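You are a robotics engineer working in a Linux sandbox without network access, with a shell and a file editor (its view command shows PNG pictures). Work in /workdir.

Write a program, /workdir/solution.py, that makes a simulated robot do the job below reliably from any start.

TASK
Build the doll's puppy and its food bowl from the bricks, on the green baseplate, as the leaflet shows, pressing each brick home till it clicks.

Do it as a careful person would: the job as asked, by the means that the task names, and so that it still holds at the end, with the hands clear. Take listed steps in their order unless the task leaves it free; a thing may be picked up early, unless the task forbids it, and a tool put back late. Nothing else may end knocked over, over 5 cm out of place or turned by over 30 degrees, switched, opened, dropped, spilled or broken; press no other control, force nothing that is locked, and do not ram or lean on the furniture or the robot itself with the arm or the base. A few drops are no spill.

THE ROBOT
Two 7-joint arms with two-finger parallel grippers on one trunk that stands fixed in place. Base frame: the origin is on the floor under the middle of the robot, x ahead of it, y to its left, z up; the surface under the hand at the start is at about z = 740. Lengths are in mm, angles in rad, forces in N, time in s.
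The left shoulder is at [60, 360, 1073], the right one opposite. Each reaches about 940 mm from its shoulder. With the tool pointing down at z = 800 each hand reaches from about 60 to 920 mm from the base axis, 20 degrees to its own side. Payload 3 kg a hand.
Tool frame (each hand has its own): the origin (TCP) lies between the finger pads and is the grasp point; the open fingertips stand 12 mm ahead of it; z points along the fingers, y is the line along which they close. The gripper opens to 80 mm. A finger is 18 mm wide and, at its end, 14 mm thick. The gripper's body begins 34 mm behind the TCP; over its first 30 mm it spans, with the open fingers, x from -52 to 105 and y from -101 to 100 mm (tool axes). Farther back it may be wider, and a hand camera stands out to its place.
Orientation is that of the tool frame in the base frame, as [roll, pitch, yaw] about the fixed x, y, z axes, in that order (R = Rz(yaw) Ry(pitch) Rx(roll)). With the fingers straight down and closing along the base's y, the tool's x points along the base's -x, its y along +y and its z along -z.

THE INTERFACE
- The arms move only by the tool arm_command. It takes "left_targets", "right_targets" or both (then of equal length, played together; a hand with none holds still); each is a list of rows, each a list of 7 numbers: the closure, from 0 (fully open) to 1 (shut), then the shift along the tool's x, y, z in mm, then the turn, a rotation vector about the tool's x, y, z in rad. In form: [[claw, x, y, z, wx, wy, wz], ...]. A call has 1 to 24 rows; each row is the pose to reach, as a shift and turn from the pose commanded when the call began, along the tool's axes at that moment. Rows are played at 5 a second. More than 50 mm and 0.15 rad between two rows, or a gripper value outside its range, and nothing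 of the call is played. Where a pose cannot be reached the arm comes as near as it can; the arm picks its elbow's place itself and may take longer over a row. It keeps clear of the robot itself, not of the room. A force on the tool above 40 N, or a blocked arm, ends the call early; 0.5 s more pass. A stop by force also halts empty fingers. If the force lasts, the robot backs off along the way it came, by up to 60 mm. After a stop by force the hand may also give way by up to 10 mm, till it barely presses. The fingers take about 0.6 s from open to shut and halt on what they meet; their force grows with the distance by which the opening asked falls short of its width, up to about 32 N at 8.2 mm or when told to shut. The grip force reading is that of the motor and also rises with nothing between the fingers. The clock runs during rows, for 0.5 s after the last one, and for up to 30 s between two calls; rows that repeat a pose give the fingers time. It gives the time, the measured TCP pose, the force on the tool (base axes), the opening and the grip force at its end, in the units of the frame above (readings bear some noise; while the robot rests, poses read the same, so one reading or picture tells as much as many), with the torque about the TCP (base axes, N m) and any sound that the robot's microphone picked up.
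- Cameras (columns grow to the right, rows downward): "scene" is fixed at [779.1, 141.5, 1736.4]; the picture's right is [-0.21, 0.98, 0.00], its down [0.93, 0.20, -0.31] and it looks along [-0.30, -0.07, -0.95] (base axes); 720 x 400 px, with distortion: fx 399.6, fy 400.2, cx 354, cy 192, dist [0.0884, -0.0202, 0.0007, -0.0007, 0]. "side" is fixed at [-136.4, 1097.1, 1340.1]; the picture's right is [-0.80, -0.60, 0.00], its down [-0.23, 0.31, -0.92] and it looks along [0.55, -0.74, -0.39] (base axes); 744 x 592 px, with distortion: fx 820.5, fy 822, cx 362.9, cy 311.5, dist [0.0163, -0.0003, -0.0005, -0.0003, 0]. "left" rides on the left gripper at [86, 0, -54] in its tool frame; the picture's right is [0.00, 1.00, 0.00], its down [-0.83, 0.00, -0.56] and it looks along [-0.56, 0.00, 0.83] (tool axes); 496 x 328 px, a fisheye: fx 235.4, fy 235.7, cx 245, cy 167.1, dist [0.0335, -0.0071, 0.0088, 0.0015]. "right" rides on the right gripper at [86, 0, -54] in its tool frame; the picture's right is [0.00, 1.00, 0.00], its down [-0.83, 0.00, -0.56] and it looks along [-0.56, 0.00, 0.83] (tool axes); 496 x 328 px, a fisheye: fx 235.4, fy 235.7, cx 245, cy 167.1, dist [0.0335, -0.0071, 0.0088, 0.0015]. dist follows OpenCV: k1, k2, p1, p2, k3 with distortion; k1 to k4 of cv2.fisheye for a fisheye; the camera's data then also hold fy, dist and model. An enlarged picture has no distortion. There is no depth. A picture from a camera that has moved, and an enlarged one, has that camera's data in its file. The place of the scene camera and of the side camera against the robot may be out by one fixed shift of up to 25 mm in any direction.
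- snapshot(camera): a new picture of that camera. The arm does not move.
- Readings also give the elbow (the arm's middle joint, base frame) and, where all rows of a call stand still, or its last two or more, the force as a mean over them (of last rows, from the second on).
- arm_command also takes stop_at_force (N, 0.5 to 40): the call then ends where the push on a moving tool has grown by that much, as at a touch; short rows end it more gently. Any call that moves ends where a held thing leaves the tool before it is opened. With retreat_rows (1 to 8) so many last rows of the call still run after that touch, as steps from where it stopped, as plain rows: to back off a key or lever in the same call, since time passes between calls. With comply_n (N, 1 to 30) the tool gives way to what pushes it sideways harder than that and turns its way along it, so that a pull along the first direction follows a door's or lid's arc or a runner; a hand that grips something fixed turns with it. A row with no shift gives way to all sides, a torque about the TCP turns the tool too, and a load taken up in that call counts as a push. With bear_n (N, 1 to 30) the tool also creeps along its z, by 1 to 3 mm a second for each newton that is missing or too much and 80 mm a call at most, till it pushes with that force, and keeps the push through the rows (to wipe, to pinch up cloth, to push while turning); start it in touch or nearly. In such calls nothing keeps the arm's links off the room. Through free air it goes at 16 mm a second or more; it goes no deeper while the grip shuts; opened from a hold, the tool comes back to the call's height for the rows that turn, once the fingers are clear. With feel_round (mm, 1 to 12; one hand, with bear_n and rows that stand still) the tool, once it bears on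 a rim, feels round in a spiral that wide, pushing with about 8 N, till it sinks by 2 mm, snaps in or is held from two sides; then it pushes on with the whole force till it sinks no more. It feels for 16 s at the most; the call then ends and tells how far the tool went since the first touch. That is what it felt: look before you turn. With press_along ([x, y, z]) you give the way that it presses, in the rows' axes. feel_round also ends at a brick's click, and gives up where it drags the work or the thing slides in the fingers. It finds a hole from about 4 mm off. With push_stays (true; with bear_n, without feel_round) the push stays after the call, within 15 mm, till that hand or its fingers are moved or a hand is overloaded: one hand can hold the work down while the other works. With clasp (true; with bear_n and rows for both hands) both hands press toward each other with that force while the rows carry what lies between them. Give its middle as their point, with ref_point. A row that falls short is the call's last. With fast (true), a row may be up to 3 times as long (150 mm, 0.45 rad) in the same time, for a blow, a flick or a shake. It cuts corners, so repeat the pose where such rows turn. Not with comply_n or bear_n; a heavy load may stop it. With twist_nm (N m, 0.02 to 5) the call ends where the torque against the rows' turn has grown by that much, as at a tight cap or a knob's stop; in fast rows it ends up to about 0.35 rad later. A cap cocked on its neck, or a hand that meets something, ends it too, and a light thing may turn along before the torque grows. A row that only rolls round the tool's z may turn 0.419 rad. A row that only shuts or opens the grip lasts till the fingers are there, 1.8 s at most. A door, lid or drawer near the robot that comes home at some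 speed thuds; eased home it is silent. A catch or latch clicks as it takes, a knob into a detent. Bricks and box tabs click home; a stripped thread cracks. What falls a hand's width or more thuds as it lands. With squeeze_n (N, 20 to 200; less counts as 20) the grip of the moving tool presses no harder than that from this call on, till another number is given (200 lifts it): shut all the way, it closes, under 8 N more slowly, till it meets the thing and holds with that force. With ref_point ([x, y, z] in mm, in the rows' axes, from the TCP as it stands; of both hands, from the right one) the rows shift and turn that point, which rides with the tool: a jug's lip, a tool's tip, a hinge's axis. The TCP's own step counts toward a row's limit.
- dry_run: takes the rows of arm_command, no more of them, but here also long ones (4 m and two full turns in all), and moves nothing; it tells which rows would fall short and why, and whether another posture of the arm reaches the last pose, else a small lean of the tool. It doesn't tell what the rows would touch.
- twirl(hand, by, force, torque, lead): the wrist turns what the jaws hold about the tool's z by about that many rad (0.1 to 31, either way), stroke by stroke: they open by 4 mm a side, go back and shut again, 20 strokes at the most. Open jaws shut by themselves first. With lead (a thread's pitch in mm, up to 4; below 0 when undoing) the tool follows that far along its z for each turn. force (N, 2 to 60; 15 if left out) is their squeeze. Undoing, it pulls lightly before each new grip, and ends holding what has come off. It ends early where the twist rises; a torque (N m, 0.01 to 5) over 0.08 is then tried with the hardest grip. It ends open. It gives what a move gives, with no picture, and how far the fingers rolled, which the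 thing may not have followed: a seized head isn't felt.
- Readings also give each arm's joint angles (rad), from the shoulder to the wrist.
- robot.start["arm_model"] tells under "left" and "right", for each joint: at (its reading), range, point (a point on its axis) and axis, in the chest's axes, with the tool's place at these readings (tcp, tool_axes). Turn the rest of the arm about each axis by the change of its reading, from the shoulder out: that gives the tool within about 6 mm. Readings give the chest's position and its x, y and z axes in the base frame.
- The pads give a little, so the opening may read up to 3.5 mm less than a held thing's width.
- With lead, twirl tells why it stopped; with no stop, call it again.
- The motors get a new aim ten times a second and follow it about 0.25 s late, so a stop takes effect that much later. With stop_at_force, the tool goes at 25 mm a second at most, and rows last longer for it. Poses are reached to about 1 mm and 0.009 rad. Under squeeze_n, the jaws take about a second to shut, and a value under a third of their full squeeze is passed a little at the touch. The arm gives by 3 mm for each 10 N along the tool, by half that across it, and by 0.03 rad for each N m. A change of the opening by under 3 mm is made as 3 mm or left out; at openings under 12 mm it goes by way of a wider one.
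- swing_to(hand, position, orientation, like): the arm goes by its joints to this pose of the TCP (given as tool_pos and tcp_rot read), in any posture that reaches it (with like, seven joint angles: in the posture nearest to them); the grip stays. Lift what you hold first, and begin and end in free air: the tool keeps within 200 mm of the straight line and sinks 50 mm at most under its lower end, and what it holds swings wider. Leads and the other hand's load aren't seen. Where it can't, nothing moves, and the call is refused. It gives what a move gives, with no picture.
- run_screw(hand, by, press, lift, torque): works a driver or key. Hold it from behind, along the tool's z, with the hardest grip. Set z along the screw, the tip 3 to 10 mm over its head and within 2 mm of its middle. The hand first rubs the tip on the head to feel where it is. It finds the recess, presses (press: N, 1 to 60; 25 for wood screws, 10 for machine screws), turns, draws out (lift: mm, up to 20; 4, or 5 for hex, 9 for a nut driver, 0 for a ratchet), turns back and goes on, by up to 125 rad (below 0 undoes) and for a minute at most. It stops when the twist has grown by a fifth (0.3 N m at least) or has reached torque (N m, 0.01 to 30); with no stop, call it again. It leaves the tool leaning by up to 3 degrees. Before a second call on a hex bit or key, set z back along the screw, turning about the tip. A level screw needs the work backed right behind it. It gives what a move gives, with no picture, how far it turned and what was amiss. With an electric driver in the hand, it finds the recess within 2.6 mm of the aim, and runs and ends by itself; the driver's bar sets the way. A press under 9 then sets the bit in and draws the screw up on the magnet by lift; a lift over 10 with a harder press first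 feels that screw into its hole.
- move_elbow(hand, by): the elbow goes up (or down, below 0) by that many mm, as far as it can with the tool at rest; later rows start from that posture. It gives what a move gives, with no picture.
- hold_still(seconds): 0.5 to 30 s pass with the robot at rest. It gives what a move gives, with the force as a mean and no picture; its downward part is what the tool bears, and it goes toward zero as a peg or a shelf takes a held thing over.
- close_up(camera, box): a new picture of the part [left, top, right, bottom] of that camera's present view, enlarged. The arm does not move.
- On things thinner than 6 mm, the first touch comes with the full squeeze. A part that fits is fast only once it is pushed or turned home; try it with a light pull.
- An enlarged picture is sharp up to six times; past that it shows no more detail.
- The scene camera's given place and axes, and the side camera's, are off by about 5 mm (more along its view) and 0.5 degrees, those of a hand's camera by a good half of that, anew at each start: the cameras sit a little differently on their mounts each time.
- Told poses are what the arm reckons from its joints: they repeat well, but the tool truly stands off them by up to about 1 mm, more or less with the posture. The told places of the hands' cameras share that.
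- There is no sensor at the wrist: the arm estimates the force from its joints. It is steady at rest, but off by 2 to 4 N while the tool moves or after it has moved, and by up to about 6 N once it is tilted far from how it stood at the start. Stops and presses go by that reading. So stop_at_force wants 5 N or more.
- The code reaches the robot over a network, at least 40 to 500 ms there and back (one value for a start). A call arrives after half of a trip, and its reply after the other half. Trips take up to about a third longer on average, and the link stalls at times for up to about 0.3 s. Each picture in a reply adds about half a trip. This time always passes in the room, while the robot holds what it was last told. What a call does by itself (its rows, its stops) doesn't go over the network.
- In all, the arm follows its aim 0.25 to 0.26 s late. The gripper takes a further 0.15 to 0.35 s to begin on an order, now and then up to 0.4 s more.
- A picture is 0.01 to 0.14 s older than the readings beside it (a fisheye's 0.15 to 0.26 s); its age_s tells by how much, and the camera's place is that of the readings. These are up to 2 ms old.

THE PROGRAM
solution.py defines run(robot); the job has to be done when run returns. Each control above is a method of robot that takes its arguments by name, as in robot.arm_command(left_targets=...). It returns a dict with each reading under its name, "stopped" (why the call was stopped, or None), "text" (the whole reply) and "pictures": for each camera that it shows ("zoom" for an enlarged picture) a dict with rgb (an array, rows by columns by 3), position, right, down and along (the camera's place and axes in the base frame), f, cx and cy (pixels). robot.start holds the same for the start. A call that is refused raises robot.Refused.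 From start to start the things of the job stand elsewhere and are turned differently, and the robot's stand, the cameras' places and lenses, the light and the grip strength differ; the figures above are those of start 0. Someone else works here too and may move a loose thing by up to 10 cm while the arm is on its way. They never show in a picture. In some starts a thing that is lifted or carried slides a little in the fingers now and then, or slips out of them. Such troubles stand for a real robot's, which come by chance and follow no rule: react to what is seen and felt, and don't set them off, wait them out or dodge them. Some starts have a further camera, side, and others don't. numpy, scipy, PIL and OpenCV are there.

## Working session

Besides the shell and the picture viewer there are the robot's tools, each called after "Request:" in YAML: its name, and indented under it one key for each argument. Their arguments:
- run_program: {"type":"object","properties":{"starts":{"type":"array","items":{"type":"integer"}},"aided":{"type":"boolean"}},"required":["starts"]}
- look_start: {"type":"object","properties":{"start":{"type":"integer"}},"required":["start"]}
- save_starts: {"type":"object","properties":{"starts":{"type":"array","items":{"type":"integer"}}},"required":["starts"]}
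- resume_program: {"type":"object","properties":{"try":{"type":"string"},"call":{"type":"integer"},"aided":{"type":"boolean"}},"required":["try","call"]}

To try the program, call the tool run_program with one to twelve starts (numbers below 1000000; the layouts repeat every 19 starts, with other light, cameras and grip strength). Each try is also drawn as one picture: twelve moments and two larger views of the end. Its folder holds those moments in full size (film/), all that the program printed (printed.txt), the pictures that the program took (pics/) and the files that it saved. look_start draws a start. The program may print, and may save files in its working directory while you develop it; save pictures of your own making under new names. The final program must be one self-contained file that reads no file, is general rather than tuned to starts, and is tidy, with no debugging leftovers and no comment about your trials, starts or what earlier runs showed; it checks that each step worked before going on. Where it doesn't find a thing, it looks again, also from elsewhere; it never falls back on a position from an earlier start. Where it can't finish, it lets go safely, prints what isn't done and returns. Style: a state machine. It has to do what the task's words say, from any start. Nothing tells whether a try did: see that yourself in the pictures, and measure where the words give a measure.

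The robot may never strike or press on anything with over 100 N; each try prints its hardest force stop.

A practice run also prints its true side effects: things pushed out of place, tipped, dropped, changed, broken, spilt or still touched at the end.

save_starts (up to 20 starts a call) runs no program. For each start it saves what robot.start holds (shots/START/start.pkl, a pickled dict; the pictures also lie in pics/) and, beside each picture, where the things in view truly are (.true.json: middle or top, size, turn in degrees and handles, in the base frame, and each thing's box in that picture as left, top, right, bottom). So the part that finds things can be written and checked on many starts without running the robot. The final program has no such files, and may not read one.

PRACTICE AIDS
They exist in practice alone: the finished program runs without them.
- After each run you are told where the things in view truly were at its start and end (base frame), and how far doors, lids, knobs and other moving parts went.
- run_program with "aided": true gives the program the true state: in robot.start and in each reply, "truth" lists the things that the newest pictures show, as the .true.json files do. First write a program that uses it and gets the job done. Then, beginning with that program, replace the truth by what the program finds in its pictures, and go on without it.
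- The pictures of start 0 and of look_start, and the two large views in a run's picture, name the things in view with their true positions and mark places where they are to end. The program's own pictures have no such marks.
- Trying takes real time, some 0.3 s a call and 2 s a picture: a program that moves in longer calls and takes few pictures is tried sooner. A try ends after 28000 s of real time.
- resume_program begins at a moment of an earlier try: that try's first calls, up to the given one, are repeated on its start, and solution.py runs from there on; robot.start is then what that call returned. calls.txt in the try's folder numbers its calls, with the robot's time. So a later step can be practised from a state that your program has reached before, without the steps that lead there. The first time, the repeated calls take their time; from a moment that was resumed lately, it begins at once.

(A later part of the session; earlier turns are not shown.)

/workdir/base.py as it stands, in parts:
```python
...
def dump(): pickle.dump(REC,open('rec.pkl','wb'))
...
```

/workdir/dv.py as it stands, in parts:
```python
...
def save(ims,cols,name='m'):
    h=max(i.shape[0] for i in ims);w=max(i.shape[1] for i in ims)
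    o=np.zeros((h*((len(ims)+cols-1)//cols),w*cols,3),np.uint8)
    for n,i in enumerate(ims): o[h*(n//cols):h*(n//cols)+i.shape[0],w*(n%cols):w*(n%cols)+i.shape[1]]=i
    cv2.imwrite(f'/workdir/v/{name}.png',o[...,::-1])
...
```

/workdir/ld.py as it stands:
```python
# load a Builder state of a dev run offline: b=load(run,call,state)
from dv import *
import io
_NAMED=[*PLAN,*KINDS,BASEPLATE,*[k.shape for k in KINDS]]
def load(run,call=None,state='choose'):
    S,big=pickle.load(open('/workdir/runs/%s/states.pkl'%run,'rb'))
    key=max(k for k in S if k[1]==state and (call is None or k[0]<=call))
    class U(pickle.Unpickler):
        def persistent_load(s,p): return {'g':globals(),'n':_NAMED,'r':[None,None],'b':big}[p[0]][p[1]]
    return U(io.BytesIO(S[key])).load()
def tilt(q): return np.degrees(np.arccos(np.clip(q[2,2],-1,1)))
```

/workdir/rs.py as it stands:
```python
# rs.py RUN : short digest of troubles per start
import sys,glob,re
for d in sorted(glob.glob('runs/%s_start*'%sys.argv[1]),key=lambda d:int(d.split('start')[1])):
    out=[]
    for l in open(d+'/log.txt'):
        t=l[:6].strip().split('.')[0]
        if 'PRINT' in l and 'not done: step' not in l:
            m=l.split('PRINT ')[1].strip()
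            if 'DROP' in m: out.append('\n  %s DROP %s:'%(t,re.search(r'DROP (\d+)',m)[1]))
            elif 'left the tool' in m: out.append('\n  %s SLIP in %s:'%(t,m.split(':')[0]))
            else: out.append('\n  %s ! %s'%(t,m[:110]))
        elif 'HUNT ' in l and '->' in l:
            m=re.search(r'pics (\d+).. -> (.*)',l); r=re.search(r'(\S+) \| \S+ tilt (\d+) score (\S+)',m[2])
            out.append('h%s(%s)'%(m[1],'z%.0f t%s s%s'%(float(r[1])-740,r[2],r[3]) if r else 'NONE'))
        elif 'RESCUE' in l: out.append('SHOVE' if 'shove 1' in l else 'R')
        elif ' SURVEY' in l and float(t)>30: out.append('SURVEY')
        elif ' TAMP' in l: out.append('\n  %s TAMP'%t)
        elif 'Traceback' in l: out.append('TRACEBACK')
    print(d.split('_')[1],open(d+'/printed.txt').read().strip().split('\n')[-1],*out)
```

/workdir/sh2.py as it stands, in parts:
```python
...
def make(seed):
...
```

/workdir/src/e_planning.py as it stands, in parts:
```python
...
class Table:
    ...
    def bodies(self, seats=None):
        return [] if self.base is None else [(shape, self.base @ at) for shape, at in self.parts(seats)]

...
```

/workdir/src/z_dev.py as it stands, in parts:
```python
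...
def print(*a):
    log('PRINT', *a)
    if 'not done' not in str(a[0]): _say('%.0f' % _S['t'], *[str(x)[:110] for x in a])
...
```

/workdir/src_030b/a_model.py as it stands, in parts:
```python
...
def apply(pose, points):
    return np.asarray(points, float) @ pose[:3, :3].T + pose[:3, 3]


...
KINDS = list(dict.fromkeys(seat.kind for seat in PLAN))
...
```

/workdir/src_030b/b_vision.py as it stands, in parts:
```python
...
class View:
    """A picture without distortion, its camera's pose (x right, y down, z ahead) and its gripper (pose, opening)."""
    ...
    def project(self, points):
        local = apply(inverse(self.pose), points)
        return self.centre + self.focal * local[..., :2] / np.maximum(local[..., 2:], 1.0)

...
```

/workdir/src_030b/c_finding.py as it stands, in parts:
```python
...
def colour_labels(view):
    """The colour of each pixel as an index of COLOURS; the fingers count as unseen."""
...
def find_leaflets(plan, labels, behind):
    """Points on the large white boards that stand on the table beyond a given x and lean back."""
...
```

```bash
cd /workdir; python3 rs.py 032 2>&1 | cut -c1-230; wc -l sa.txt; grep -v ' ok ' sa.txt
```

```text
start0 built 20 troubles 7 real 2019 
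  61 DROP 0: h34(z0 t0 s0.71) 
  109 ! reach: the white 2x2 brick is not where it was 
  180 DROP 1: h59(z0 t0 s0.70) 
  353 DROP 4: h99(z0 t0 s0.77) 
  526 DROP 6: h132(z0 t0 s0.77) 
  973 DROP 15: h235(z0 t0 s0.72) 
  1117 SLIP in approach: h265(z0 t0 s0.72)
start1 built 20 troubles 6 real 2168 
  341 DROP 5: h90(z0 t0 s0.74) 
  435 DROP 6: h110(z0 t0 s0.81) 
  602 DROP 8: h140(z0 t0 s0.65) 
  831 DROP 11: h183(z0 t0 s0.78) 
  1172 DROP 16: h245(z0 t0 s0.62) 
  1425 DROP 19: h288(z0 t0 s0.64)
start3 built 20 troubles 10 real 2840 
  78 DROP 0: h34(z0 t0 s0.72) 
  324 DROP 3: h81(z0 t0 s0.77) 
  658 DROP 8: h141(z32 t1 s0.71) R h145(z0 t0 s0.76) 
  949 DROP 11: h185(z15 t90 s0.69) R h189(z15 t90 s0.69) R h193(z0 t0 s0.72) 
  1367 DROP 14: h239(z0 t0 s0.72) 
  1485 DROP 15: h259(z0 t0 s0.76) 
  1598 DROP 16: h279(z0 t0 s0.66)
start5 built 20 troubles 8 real 2465 
  206 DROP 3: h64(z0 t0 s0.74) 
  391 ! reach: the white 2x6 plate is not where it was 
  421 DROP 6: h109(z0 t0 s0.76) 
  534 DROP 7: h129(z0 t0 s0.74) 
  698 DROP 9: h159(z0 t0 s0.71) 
  832 DROP 10: h182(z0 t0 s0.78) 
  1020 DROP 13: h225(z0 t0 s0.74) 
  1173 DROP 15: h255(z0 t0 s0.78)
start7 built 10 troubles 15 real 3239 
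  100 DROP 1: h44(z6 t21 s0.71) R h48(z0 t0 s0.77) 
  296 DROP 3: h77(z26 t139 s0.63) R h81(z16 t90 s0.74) R h85(z0 t0 s0.78) 
  529 DROP 4: h105(z0 t0 s0.82) 
  629 SLIP in approach: h125(z10 t13 s0.65) R h129(z0 t0 s0.78) 
  919 DROP 9: h180(z13 t153 s0.70) R h184(z6 t180 s0.78) R h188(z6 t180 s0.83) R h192(z6 t180 s0.81) R h196(z16 t90 s0.83) R h200(z0 t0 s0.81) 
  1387 DROP 10: h220(z11 t176 s0.59) SURVEY SURVEY SURVEY SURVEY SURVEY SURVEY 
  1758 ! no red 2x2 plate can be found and taken
start10 built 20 troubles 14 real 4261 h52(NONE) h56(NONE) h60(z14 t112 s0.44) 
  285 DROP 1: h83(z0 t0 s0.75) 
  412 DROP 2: h103(z4 t14 s0.73) R h107(z0 t0 s0.66) 
  764 DROP 5: h150(z0 t0 s0.77) 
  965 DROP 7: h179(z0 t0 s0.78) R 
  1028 ! grasp: the fingers did not close on the black 1x2 tile h187(NONE) h191(NONE) h195(NONE) h199(NONE) h203(NONE) SURVEY 
  1309 DROP 9: h257(z6 t180 s0.71) R h261(z6 t180 s0.74) R h265(z6 t180 s0.84) R h269(z6 t180 s0.79) R h273(z15 t90 s0.83) R h277(z0 t0 s0.66) 
  1759 DROP 12: h317(z0 t0 s0.71) 
  1861 DROP 13: h337(z0 t0 s0.71)
start11 built 20 troubles 12 real 2738 
  165 DROP 2: h54(z0 t0 s0.70) 
  262 DROP 3: h74(z0 t0 s0.74) 
  410 DROP 4: h98(z25 t180 s0.78) R h102(z17 t90 s0.65) R h106(z0 t0 s0.77) 
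  669 DROP 5: h126(z0 t0 s0.71) 
  893 DROP 9: h176(z0 t0 s0.80) 
  997 DROP 10: h196(z0 t0 s0.70) 
  1222 DROP 14: h246(NONE) h250(z7 t179 s0.69) R h254(z8 t180 s0.73) R h258(z17 t90 s0.77) R h262(z0 t0 s0.78)
start12 built 20 troubles 15 real 2623 
  140 DROP 2: h54(z6 t22 s0.74) R h58(z0 t0 s0.76) 
  306 DROP 3: h78(z0 t0 s0.80) 
  450 SLIP in approach: h111(z0 t0 s0.73) 
  531 ! reach: the white 2x6 plate is not where it was 
  633 DROP 8: h156(z0 t0 s0.73) 
  759 DROP 10: h186(z11 t180 s0.75) R h190(z17 t91 s0.65) R h194(z0 t0 s0.74) 
  1043 DROP 13: h237(z0 t0 s0.75) 
  1159 SLIP in approach: h267(z0 t0 s0.79) 
  1222 DROP 15: h277(z0 t0 s0.72) 
  1346 DROP 16: h300(z0 t0 s0.78) 
  1395 SLIP in approach: h310(NONE) h314(z8 t90 s0.74) R h318(z0 t0 s0.75)
start13 built 20 troubles 10 real 2026 
  84 DROP 1: h44(z0 t0 s0.76) 
  172 DROP 2: h64(z0 t0 s0.77) 
  214 ! reach: the orange 2x2 brick is not where it was 
  304 DROP 4: h99(z0 t0 s0.80) 
  533 DROP 8: h149(z0 t0 s0.78) 
  622 SLIP in approach: h169(z0 t0 s0.78) 
  714 DROP 10: h189(z5 t21 s0.70) R h193(z0 t0 s0.72) 
  942 DROP 13: h233(z0 t0 s0.75) 
  1072 DROP 15: h266(z0 t0 s0.80)
start14 built 20 troubles 11 real 2821 
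  86 DROP 1: h44(z16 t90 s0.69) R h48(z0 t0 s0.79) 
  226 DROP 2: h68(z0 t0 s0.79) 
  301 DROP 3: h88(z0 t0 s0.80) 
  416 DROP 4: h108(z0 t0 s0.82) 
  773 DROP 11: h188(z26 t138 s0.72) R h192(z16 t140 s0.78) R h196(z0 t0 s0.78) 
  1063 ! reach: the orange 2x4 plate is not where it was 
  1159 DROP 15: h250(z0 t0 s0.81) 
  1371 DROP 19: h303(z0 t0 s0.69)
start16 built 20 troubles 7 real 2133 
  200 DROP 3: h64(z4 t16 s0.77) R h68(z0 t0 s0.82) 
  583 DROP 8: h133(z0 t0 s0.81) 
  842 DROP 12: h183(z16 t90 s0.63) R h187(z0 t0 s0.78) 
  1227 DROP 16: h240(z0 t0 s0.77) 
  1324 DROP 17: h260(z0 t0 s0.77)
start17 built 20 troubles 9 real 2259 
  108 DROP 0: h58(z3 t13 s0.68) R h62(z0 t0 s0.70) 
  261 DROP 1: h82(z6 t20 s0.52) R h86(z0 t0 s0.68) 
  419 DROP 2: h106(z0 t0 s0.77) 
  518 DROP 3: h126(z0 t0 s0.81) 
  615 DROP 4: h146(z0 t0 s0.71) 
  724 DROP 5: h166(z0 t0 s0.74) 
  830 DROP 6: h186(z0 t0 s0.70)
157 sa.txt
77 5 STUCK 7 orange 2x4 brick [array([ 700., -462.,  -83.])] S20 R12 35s
131 5 STUCK 18 orange 2x4 plate [array([ 691., -481.,  -16.])] R30 8s
149 5 STUCK 10 red 2x2 plate [array([ 699., -417.,   70.])]  16s
```

```bash
cd /workdir && grep -n "HUNT\|RESCUE\|PRINT\|JOB" runs/032_start7/log.txt | tail -42 | cut -c1-170; cat show.py r1.py; python3 show.py 032_start7 1 220 221 222 223
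```

```text
495: 812.3    JOB right orange 2x4 brick [596.7 -219.3 758.5 | 82.8] seat 7 spot False cost 43 grip 0 w 32 open 47 slack 168
550: 862.1    JOB right white 2x2 brick [566.4 -45.4 758.5 | 92.8] seat 8 spot False cost 40 grip 0 w 32 open 47 slack 185
593: 897.7    JOB left brown 2x2 tile [563.7 253.4 753.7 | -74.6] seat 9 spot False cost 38 grip 0 w 32 open 47 slack 151
609: 919.3 PRINT approach: DROP 9 brown 2x2 tile from [665.9 60.7 853.5 | -88.7]
614: 926.5 HUNT (real 1588 call 509)
620: 947.9    HUNT brown 2x2 tile at [611.  97.] pics 180.. -> [610.2 96.3 752.6 | -1.8] tilt 153 score 0.70
622: 947.9    RESCUE tilt 153 -> 109 lean 10/54 side 0.07 share 0.14 shove 0
623: 947.9    JOB left brown 2x2 tile [612.9 96.2 764.4 | 178.2] seat None spot [444.6 73.6 757.4 | 135.0] cost 1005 grip 920 w 31 open 39 slack 144
638: 995.1 HUNT (real 1680 call 529)
644:1013.9    HUNT brown 2x2 tile at [444.  74.] pics 184.. -> [433.5 84.7 746.3 | -134.8] tilt 180 score 0.78
646:1013.9    RESCUE tilt 180 -> 92 lean 30/58 side 0.04 share 0.08 shove 0
647:1013.9    JOB right brown 2x2 tile [439.6 90.9 756.7 | -134.8] seat None spot [479.6 274.1 761.3 | -150.0] cost 680 grip 633 w 31 open 46 slack 88
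663:1066.7 HUNT (real 1770 call 551)
671:1103.7    HUNT brown 2x2 tile at [481. 275.] pics 188.. -> [494.0 283.0 746.5 | 122.5] tilt 180 score 0.83
673:1103.7    RESCUE tilt 180 -> 92 lean 30/58 side 0.33 share 0.08 shove 0
674:1103.7    JOB left brown 2x2 tile [501.4 287.7 756.8 | -147.5] seat None spot [444.7 93.5 761.3 | -135.0] cost 688 grip 637 w 31 open 46 slack 205
689:1146.3 HUNT (real 1860 call 576)
695:1165.6    HUNT brown 2x2 tile at [445.  93.] pics 192.. -> [429.8 107.8 746.3 | 45.4] tilt 180 score 0.81
697:1165.6    RESCUE tilt 180 -> 92 lean 30/58 side 0.05 share 0.08 shove 0
698:1165.6    JOB right brown 2x2 tile [435.9 114.0 756.6 | -134.6] seat None spot [479.6 274.1 761.3 | 30.0] cost 681 grip 633 w 31 open 46 slack 82
714:1222.4 HUNT (real 1966 call 598)
722:1263.2    HUNT brown 2x2 tile at [481. 275.] pics 196.. -> [479.9 275.4 756.0 | 92.1] tilt 90 score 0.83
724:1263.2    RESCUE tilt 90 -> 29 lean 20/40 side 0.23 share 0.36 shove 0
725:1263.2    JOB left brown 2x2 tile [483.7 277.7 765.7 | -148.5] seat None spot [443.8 54.9 748.0 | -120.0] cost 135 grip 88 w 31 open 46 slack 191
740:1305.3 HUNT (real 2072 call 626)
746:1323.3    HUNT brown 2x2 tile at [444.  55.] pics 200.. -> [441.0 56.1 740.0 | -119.8] tilt 0 score 0.81
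748:1323.3    JOB left brown 2x2 tile [441.0 56.1 753.7 | -119.8] seat 9 spot False cost 38 grip 0 w 32 open 47 slack 141
788:1366.9    JOB right red 2x2 plate [656.6 -72.2 753.7 | 49.5] seat 10 spot False cost 43 grip 0 w 32 open 47 slack 134
804:1387.8 PRINT approach: DROP 10 red 2x2 plate from [663.3 46.4 851.8 | 79.5]
809:1394.8 HUNT (real 2201 call 682)
814:1411.9    HUNT red 2x2 plate at [699. -18.] pics 220.. -> [699.0 -18.6 751.1 | 126.4] tilt 176 score 0.59
877:1758.8 PRINT no red 2x2 plate can be found and taken
880:1793.1 PRINT not done: step 7, red 2x2 plate
881:1793.1 PRINT not done: step 7, orange sloped brick
882:1793.1 PRINT not done: step 8, white 2x3 brick
883:1793.1 PRINT not done: step 9, orange 2x4 plate
884:1793.1 PRINT not done: step 9, black 1x2 tile
885:1793.1 PRINT not done: step 10, orange 2x2 brick
886:1793.1 PRINT not done: step 10, brown 1x2 brick
887:1793.1 PRINT not done: step 10, brown 1x2 brick
888:1793.1 PRINT not done: step 11, orange 2x4 plate
889:1793.1 PRINT not done: step 11, pink 2x2 plate
import pickle,sys,glob,cv2,numpy as np
d=glob.glob('/workdir/runs/'+sys.argv[1]+'*')[0]
R=pickle.load(open(d+'/rec.pkl','rb'))['rec']
ims=[]
k=float(sys.argv[2])
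for a in sys.argv[3:]:
    raw=a.endswith('r');r=R[int(a.rstrip('r'))];im=cv2.imdecode(r['jpg'],1)
    im=cv2.convertScaleAbs(cv2.resize(im,None,fx=k,fy=k,interpolation=cv2.INTER_CUBIC),alpha=1.2)
    fits=r['fits'] if r['state'] not in('fetch','reach') else sorted(r['fits'],key=lambda f:-f[0])[:1]
    for n,(s,px,p) in enumerate([] if raw else fits):
        for u in px.astype(float): cv2.circle(im,tuple(int(round(((x+.5)*k-.5)*16)) for x in u),12,[(0,255,255),(255,0,255),(0,255,0),(255,255,0)][n%4],-1,cv2.LINE_AA,4)
    cv2.putText(im,'%s %s '%(a,r['state'])+' '.join('%.2f'%f[0] for f in fits),(4,16),0,.55,(255,255,0),1,cv2.LINE_AA);ims.append(im)
cols=min(len(ims),int(2000//(496*k)))
h=max(i.shape[0] for i in ims);w=max(i.shape[1] for i in ims)
o=np.zeros((h*((len(ims)+cols-1)//cols),w*cols,3),np.uint8)
for n,i in enumerate(ims): o[h*(n//cols):h*(n//cols)+i.shape[0],w*(n%cols):w*(n%cols)+i.shape[1]]=i
cv2.imwrite('/workdir/v/m.png',o[...,::-1])
from ld import *
def show(T,p):
    t=time.time();j=T.rescue(p)
    if not j: print('NONE',p.kind.name,'%.0fs'%(time.time()-t));return
    print(p.kind.name,'tilt %.0f -> %.0f top %.2f'%(tilt(p.pose),tilt(j.spot),toppling(p.kind.shape,j.spot)),j.hand.side,'lean %.0f/%.0f'%(180-tilt(j.tool),180-tilt(j.spot@j.grip.hold)),'side %.2f'%j.hand.side_lean(j.tool),'twist %.2f'%np.linalg.norm(offset(p.pose,j.source)[3:]),'share %.2f w %.0f+%.0f cost %.0f/%.0f'%(pad_share(p.kind.shape,j.grip.hold,0),j.grip.width,j.opening-j.grip.width,j.grip.cost,j.cost),'drop %.1f'%(apply(j.spot,p.kind.shape.hull)[:,2].min()-740),j.spot[:2,3].round(),'%.0fs'%(time.time()-t))
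    return j
if __name__=='__main__':
  for r in sys.argv[1:]:
    S,big=pickle.load(open('/workdir/runs/%s/states.pkl'%r.split(':')[0],'rb'));n=0
    for k in sorted(S):
        if k[1]=='choose':
            b=load(r.split(':')[0],k[0]);T=b.table;T.tried=[]
            for p in T.loose:
                if p.astray and n<int((r+':9').split(':')[1]):
                    n+=1;print(r,k[0],p.pose[:3,3].round(),end=' ');show(T,p)
```

View /workdir/v/m.png

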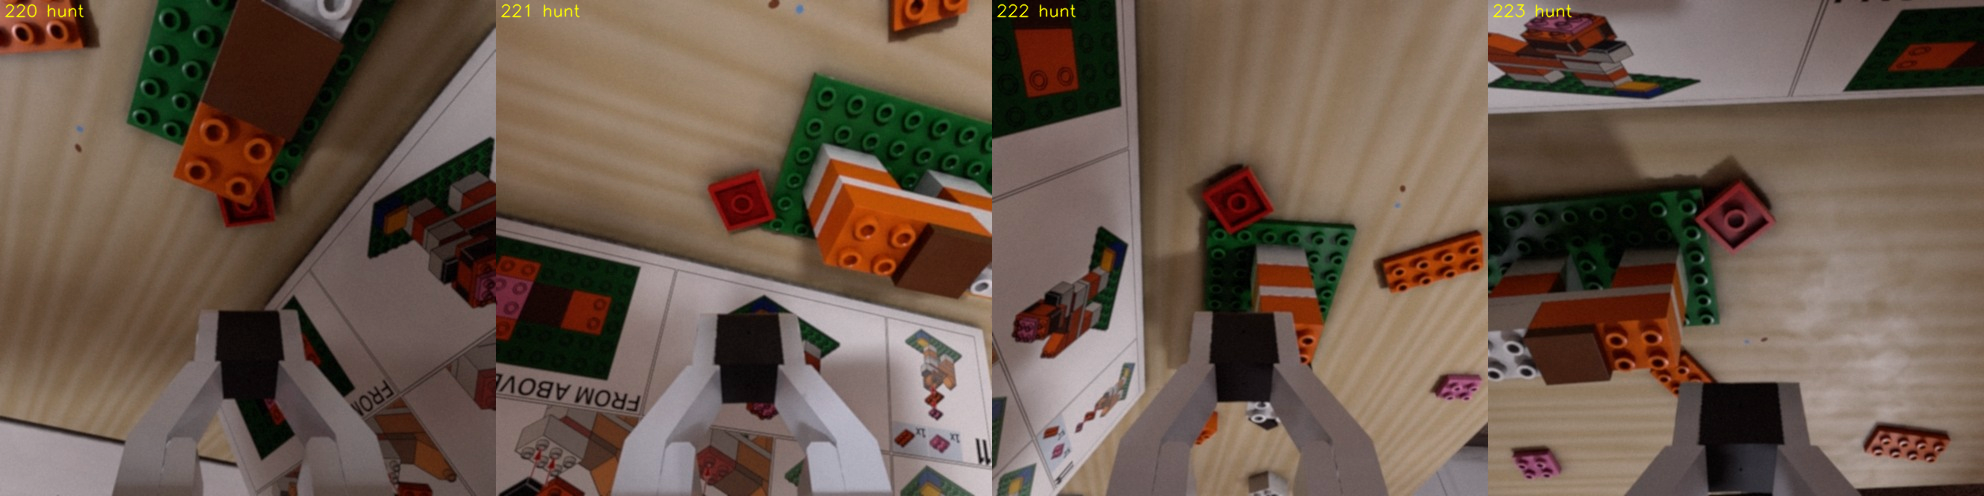

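```bash
cd /workdir && grep -n "HUNT \|RESCUE\|PRINT\|stock\|^ *[0-9.]* SURVEY\|black" runs/032_start10/log.txt | head -40 | cut -c1-170; grep black runs/032_start10/stock.txt; python3 show.py 032_start10 1 60 61 62 63
```

```text
8:   5.5 SURVEY (real 9 call 8)
16:  23.9    stock [533.1 -82.4 740.0 | 166.4] missing ['white 2x3 brick', 'black 1x2 tile'] 19
17:  23.9 SURVEY (real 69 call 38)
25:  58.6    stock [535.1 -83.8 740.0 | 165.7] missing ['black 1x2 tile'] 21
26:  58.6 HUNT (real 185 call 68)
31:  88.5    HUNT black 1x2 tile at [547. -32.] pics 52.. -> None
32:  88.5 HUNT (real 287 call 79)
38: 129.9    HUNT black 1x2 tile at [593. -43.] pics 56.. -> None
39: 129.9 HUNT (real 367 call 89)
45: 160.6    HUNT black 1x2 tile at [ 453. -193.] pics 60.. -> [449.0 -192.4 753.5 | -40.5] tilt 112 score 0.44
129: 285.7 PRINT approach: DROP 1 white 2x2 brick from [624.5 -201.4 802.0 | 109.0]
134: 292.8 HUNT (real 897 call 163)
139: 307.1    HUNT white 2x2 brick at [ 636. -213.] pics 83.. -> [636.9 -214.8 740.0 | -76.9] tilt 0 score 0.75
194: 412.4 PRINT approach: DROP 2 orange 2x2 brick from [519.1 -262.9 802.8 | 84.1]
199: 419.9 HUNT (real 1489 call 215)
204: 435.0    HUNT orange 2x2 brick at [ 517. -267.] pics 103.. -> [514.9 -264.1 743.7 | 85.0] tilt 14 score 0.73
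206: 435.0    RESCUE tilt 14 -> 0 lean 14/0 side 0.07 share 0.75 shove 0
221: 480.7 HUNT (real 1589 call 234)
228: 507.9    HUNT orange 2x2 brick at [422. 116.] pics 107.. -> [422.3 114.9 740.0 | -43.0] tilt 0 score 0.66
390: 764.0 PRINT approach: DROP 5 yellow 2x2 tile from [520.1 -187.4 827.1 | 75.8]
395: 770.3 HUNT (real 2136 call 365)
400: 787.9    HUNT yellow 2x2 tile at [ 521. -188.] pics 150.. -> [525.0 -186.3 740.0 | 89.6] tilt 0 score 0.77
504: 965.6 PRINT approach: DROP 7 orange 2x4 brick from [494.6 -162.8 816.7 | 72.6]
509: 973.8 HUNT (real 2578 call 455)
514: 989.7    HUNT orange 2x4 brick at [ 493. -163.] pics 179.. -> [494.9 -162.3 740.0 | -17.6] tilt 0 score 0.78
516: 989.7    RESCUE tilt 112 -> 48 lean 12/54 side 0.03 share 0.11 shove 0
517: 989.7    JOB right black 1x2 tile [442.6 -203.6 764.3 | 66.3] seat None spot [423.9 -244.1 748.8 | 105.0] cost 254 grip 217 w 31 open 46 slack 50
523:1028.7 PRINT grasp: the fingers did not close on the black 1x2 tile
528:1035.5 HUNT (real 2661 call 477)
533:1050.4    HUNT black 1x2 tile at [ 318. -181.] pics 187.. -> None
534:1050.4 HUNT (real 2699 call 486)
540:1086.4    HUNT black 1x2 tile at [ 443. -204.] pics 191.. -> None
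541:1086.4 HUNT (real 2731 call 497)
547:1109.8    HUNT black 1x2 tile at [ 304. -122.] pics 195.. -> None
548:1109.8 HUNT (real 2772 call 506)
554:1147.1    HUNT black 1x2 tile at [ 308. -216.] pics 199.. -> None
555:1147.1 HUNT (real 2836 call 517)
561:1190.0    HUNT black 1x2 tile at [ 327. -271.] pics 203.. -> None
562:1190.0 SURVEY (real 2879 call 528)
571:1219.4    stock [532.7 -84.1 740.0 | 165.7] missing [] 13
black 1x2 tile [499.7 131.7 740.0 | 78.7] 0.35
black 1x2 tile [500.7 131.2 740.0 | 78.5] 0.37
```

View /workdir/v/m.png

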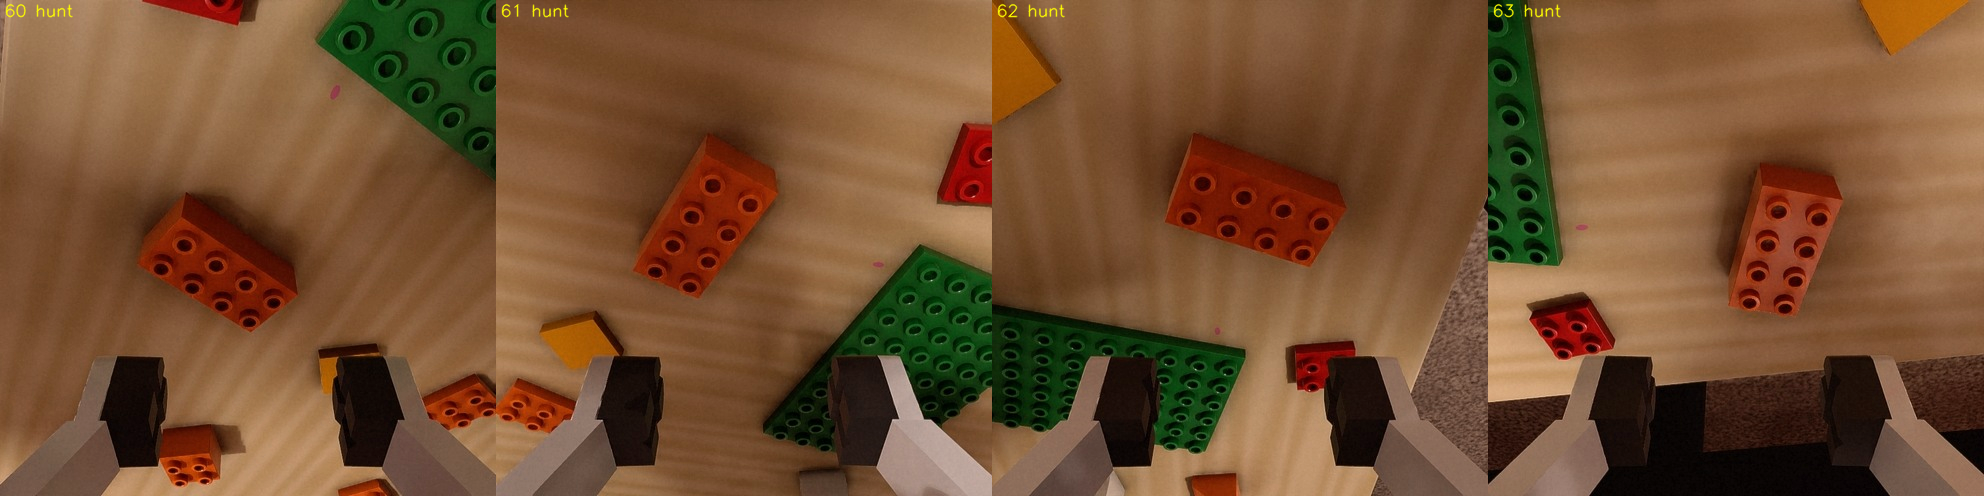

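```bash
cd /workdir && cat > pl.py <<'E'
from sh2 import *
def picture(T,centre=None,k=1.0,R=450):
    c=np.array([650,0.]) if centre is None else np.array(centre,float)
    im=np.full((int(1.5*R*k),int(2.6*R*k),3),255,np.uint8)
    f=lambda p:np.int32(np.c_[(c[1]-p[:,1])*k+im.shape[1]/2,(c[0]-p[:,0])*k+im.shape[0]/2])
    for P,col in((T.leaflets,(255,0,0)),(T.clutter,(0,0,255))):
        for u,z in zip(f(P),P[:,2]): cv2.circle(im,tuple(map(int,u)),2 if z<741 else 1,col if z<741 else (200,200,200),-1)
    for s,p in T.bodies()+[p.body for p in T.loose]: cv2.polylines(im,[cv2.convexHull(f(apply(p,s.hull)))],True,(0,120,0),1)
    return im
if __name__=='__main__':
    ims=[]
    for s in sys.argv[1:]:
        k,T=make(int(s));ims.append(picture(T,k=.6,R=520))
    save(ims,2)
E
python3 pl.py 77 149; wc -l sa.txt; grep -v ' ok ' sa.txt; ls shots/5/pics
```

```text
159 sa.txt
77 5 STUCK 7 orange 2x4 brick [array([ 700., -462.,  -83.])] S20 R12 35s
131 5 STUCK 18 orange 2x4 plate [array([ 691., -481.,  -16.])] R30 8s
149 5 STUCK 10 red 2x2 plate [array([ 699., -417.,   70.])]  16s
000_left.json
000_left.png
000_left.true.json
000_right.json
000_right.png
000_right.true.json
000_scene.json
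000_scene.png
000_scene.true.json
000_side.json
000_side.png
000_side.true.json
```

View /workdir/v/m.png

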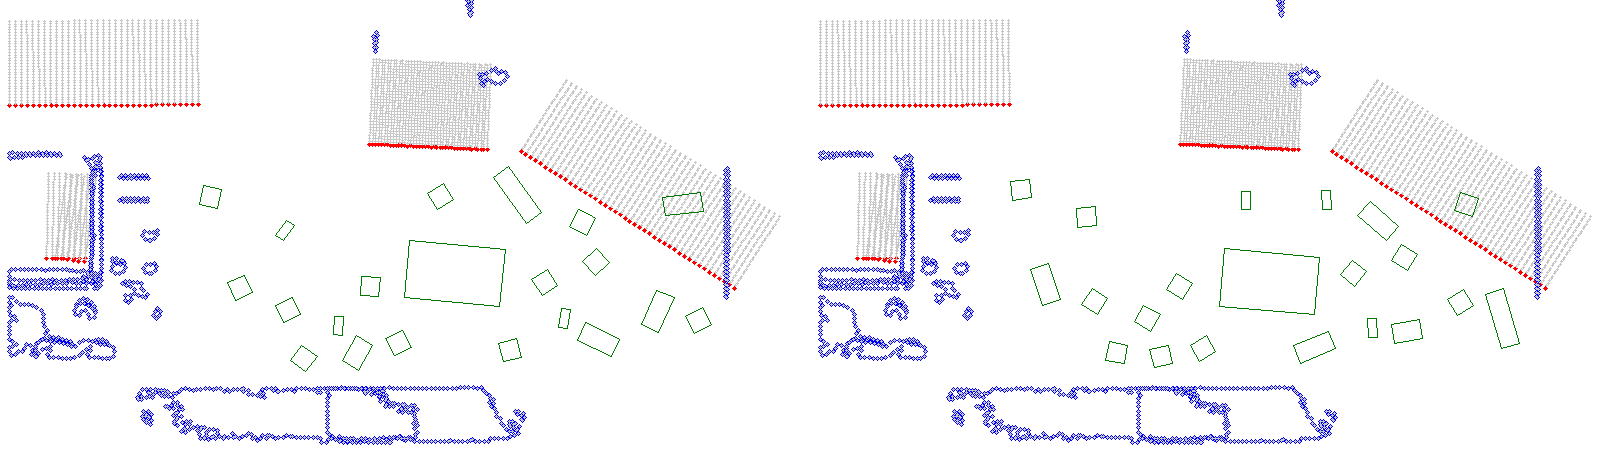

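View /workdir/shots/5/pics/000_scene.png

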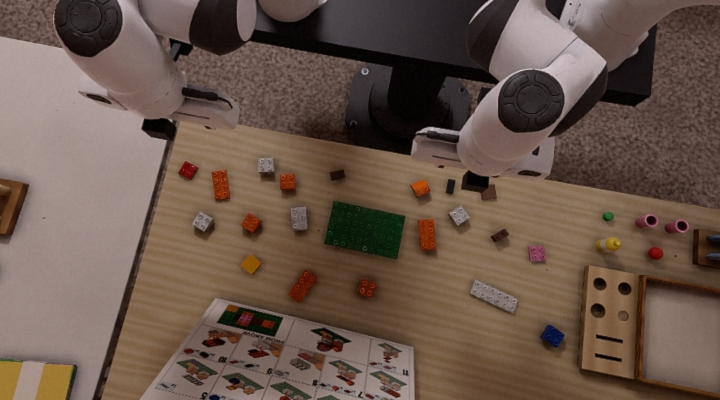

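```bash
cd /workdir && pkill -f sh2.py; cat > lf0.py <<'E'
# collect first-survey scans of recorded runs
from ld import *
import glob
out={}
for d in sorted(glob.glob('runs/0[23]*/rec.pkl'),reverse=True):
    run=d.split('/')[1]
    try:
        R=pickle.load(open(d,'rb'));sc=R['scans'][0]
        if len(sc)!=4: continue
        S,big=pickle.load(open('runs/%s/states.pkl'%run,'rb'))
        T=load(run,min(k[0] for k in S if k[1]=='choose')).table
    except Exception as e: continue
    s=int(run.split('start')[1])
    if s not in out: out[s]=(sc,T.base,[(KINDS.index(p.kind),p.pose,p.score) for p in T.loose])
pickle.dump(out,open('scans.pkl','wb'));print(sorted(out))
E
python3 lf0.py
cat > lf1.py <<'E'
from ld import *
D=pickle.load(open('scans.pkl','rb'))
def views(s): return [View(cv2.imdecode(j,1),*r) for j,*r in D[s][0]]
def one(s,k=.3):
    im=np.zeros((int(760*k),int(1320*k),3),np.uint8);f=lambda p:np.int32(np.c_[(660-p[:,1])*k,(1050-p[:,0])*k])
    V=views(s);pts=[]
    for v in V:
        g=np.stack(np.meshgrid(np.arange(im.shape[1]),np.arange(im.shape[0])),-1)
        P=np.dstack([1050-g[...,1]/k,660-g[...,0]/k,0*g[...,0]+740.]);px=np.float32(v.project(P))
        w=cv2.remap(cv2.GaussianBlur(v.rgb,(0,0),2),px[...,0],px[...,1],cv2.INTER_LINEAR);m=w.any(-1)&((P[...,1]*np.sign(v.eye[1])>0)|~im.any(-1));im[m]=w[m]
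        pts.append(find_leaflets(v,colour_labels(v),D[s][1][0,3])[0])
    P=np.vstack(pts)
    for u in f(P[P[:,2]<741]): cv2.circle(im,tuple(map(int,u)),2,(255,0,0),-1)
    cv2.putText(im,'%d (%d)'%(s,s%19),(4,im.shape[0]-6),0,.6,(0,255,255),2);return im
if __name__=='__main__': save([one(int(s)) for s in sys.argv[1:]],5)
E
python3 lf1.py 0 1 2 3 23 5 24 25 7 8 9 10 11 12 13 14 15 16 17 37
```

```text
[0, 1, 2, 3, 4, 5, 6, 7, 8, 9, 10, 11, 12, 13, 14, 15, 16, 17, 18, 19, 20, 21, 22, 23, 24, 25, 26, 27, 28, 29, 37]
```

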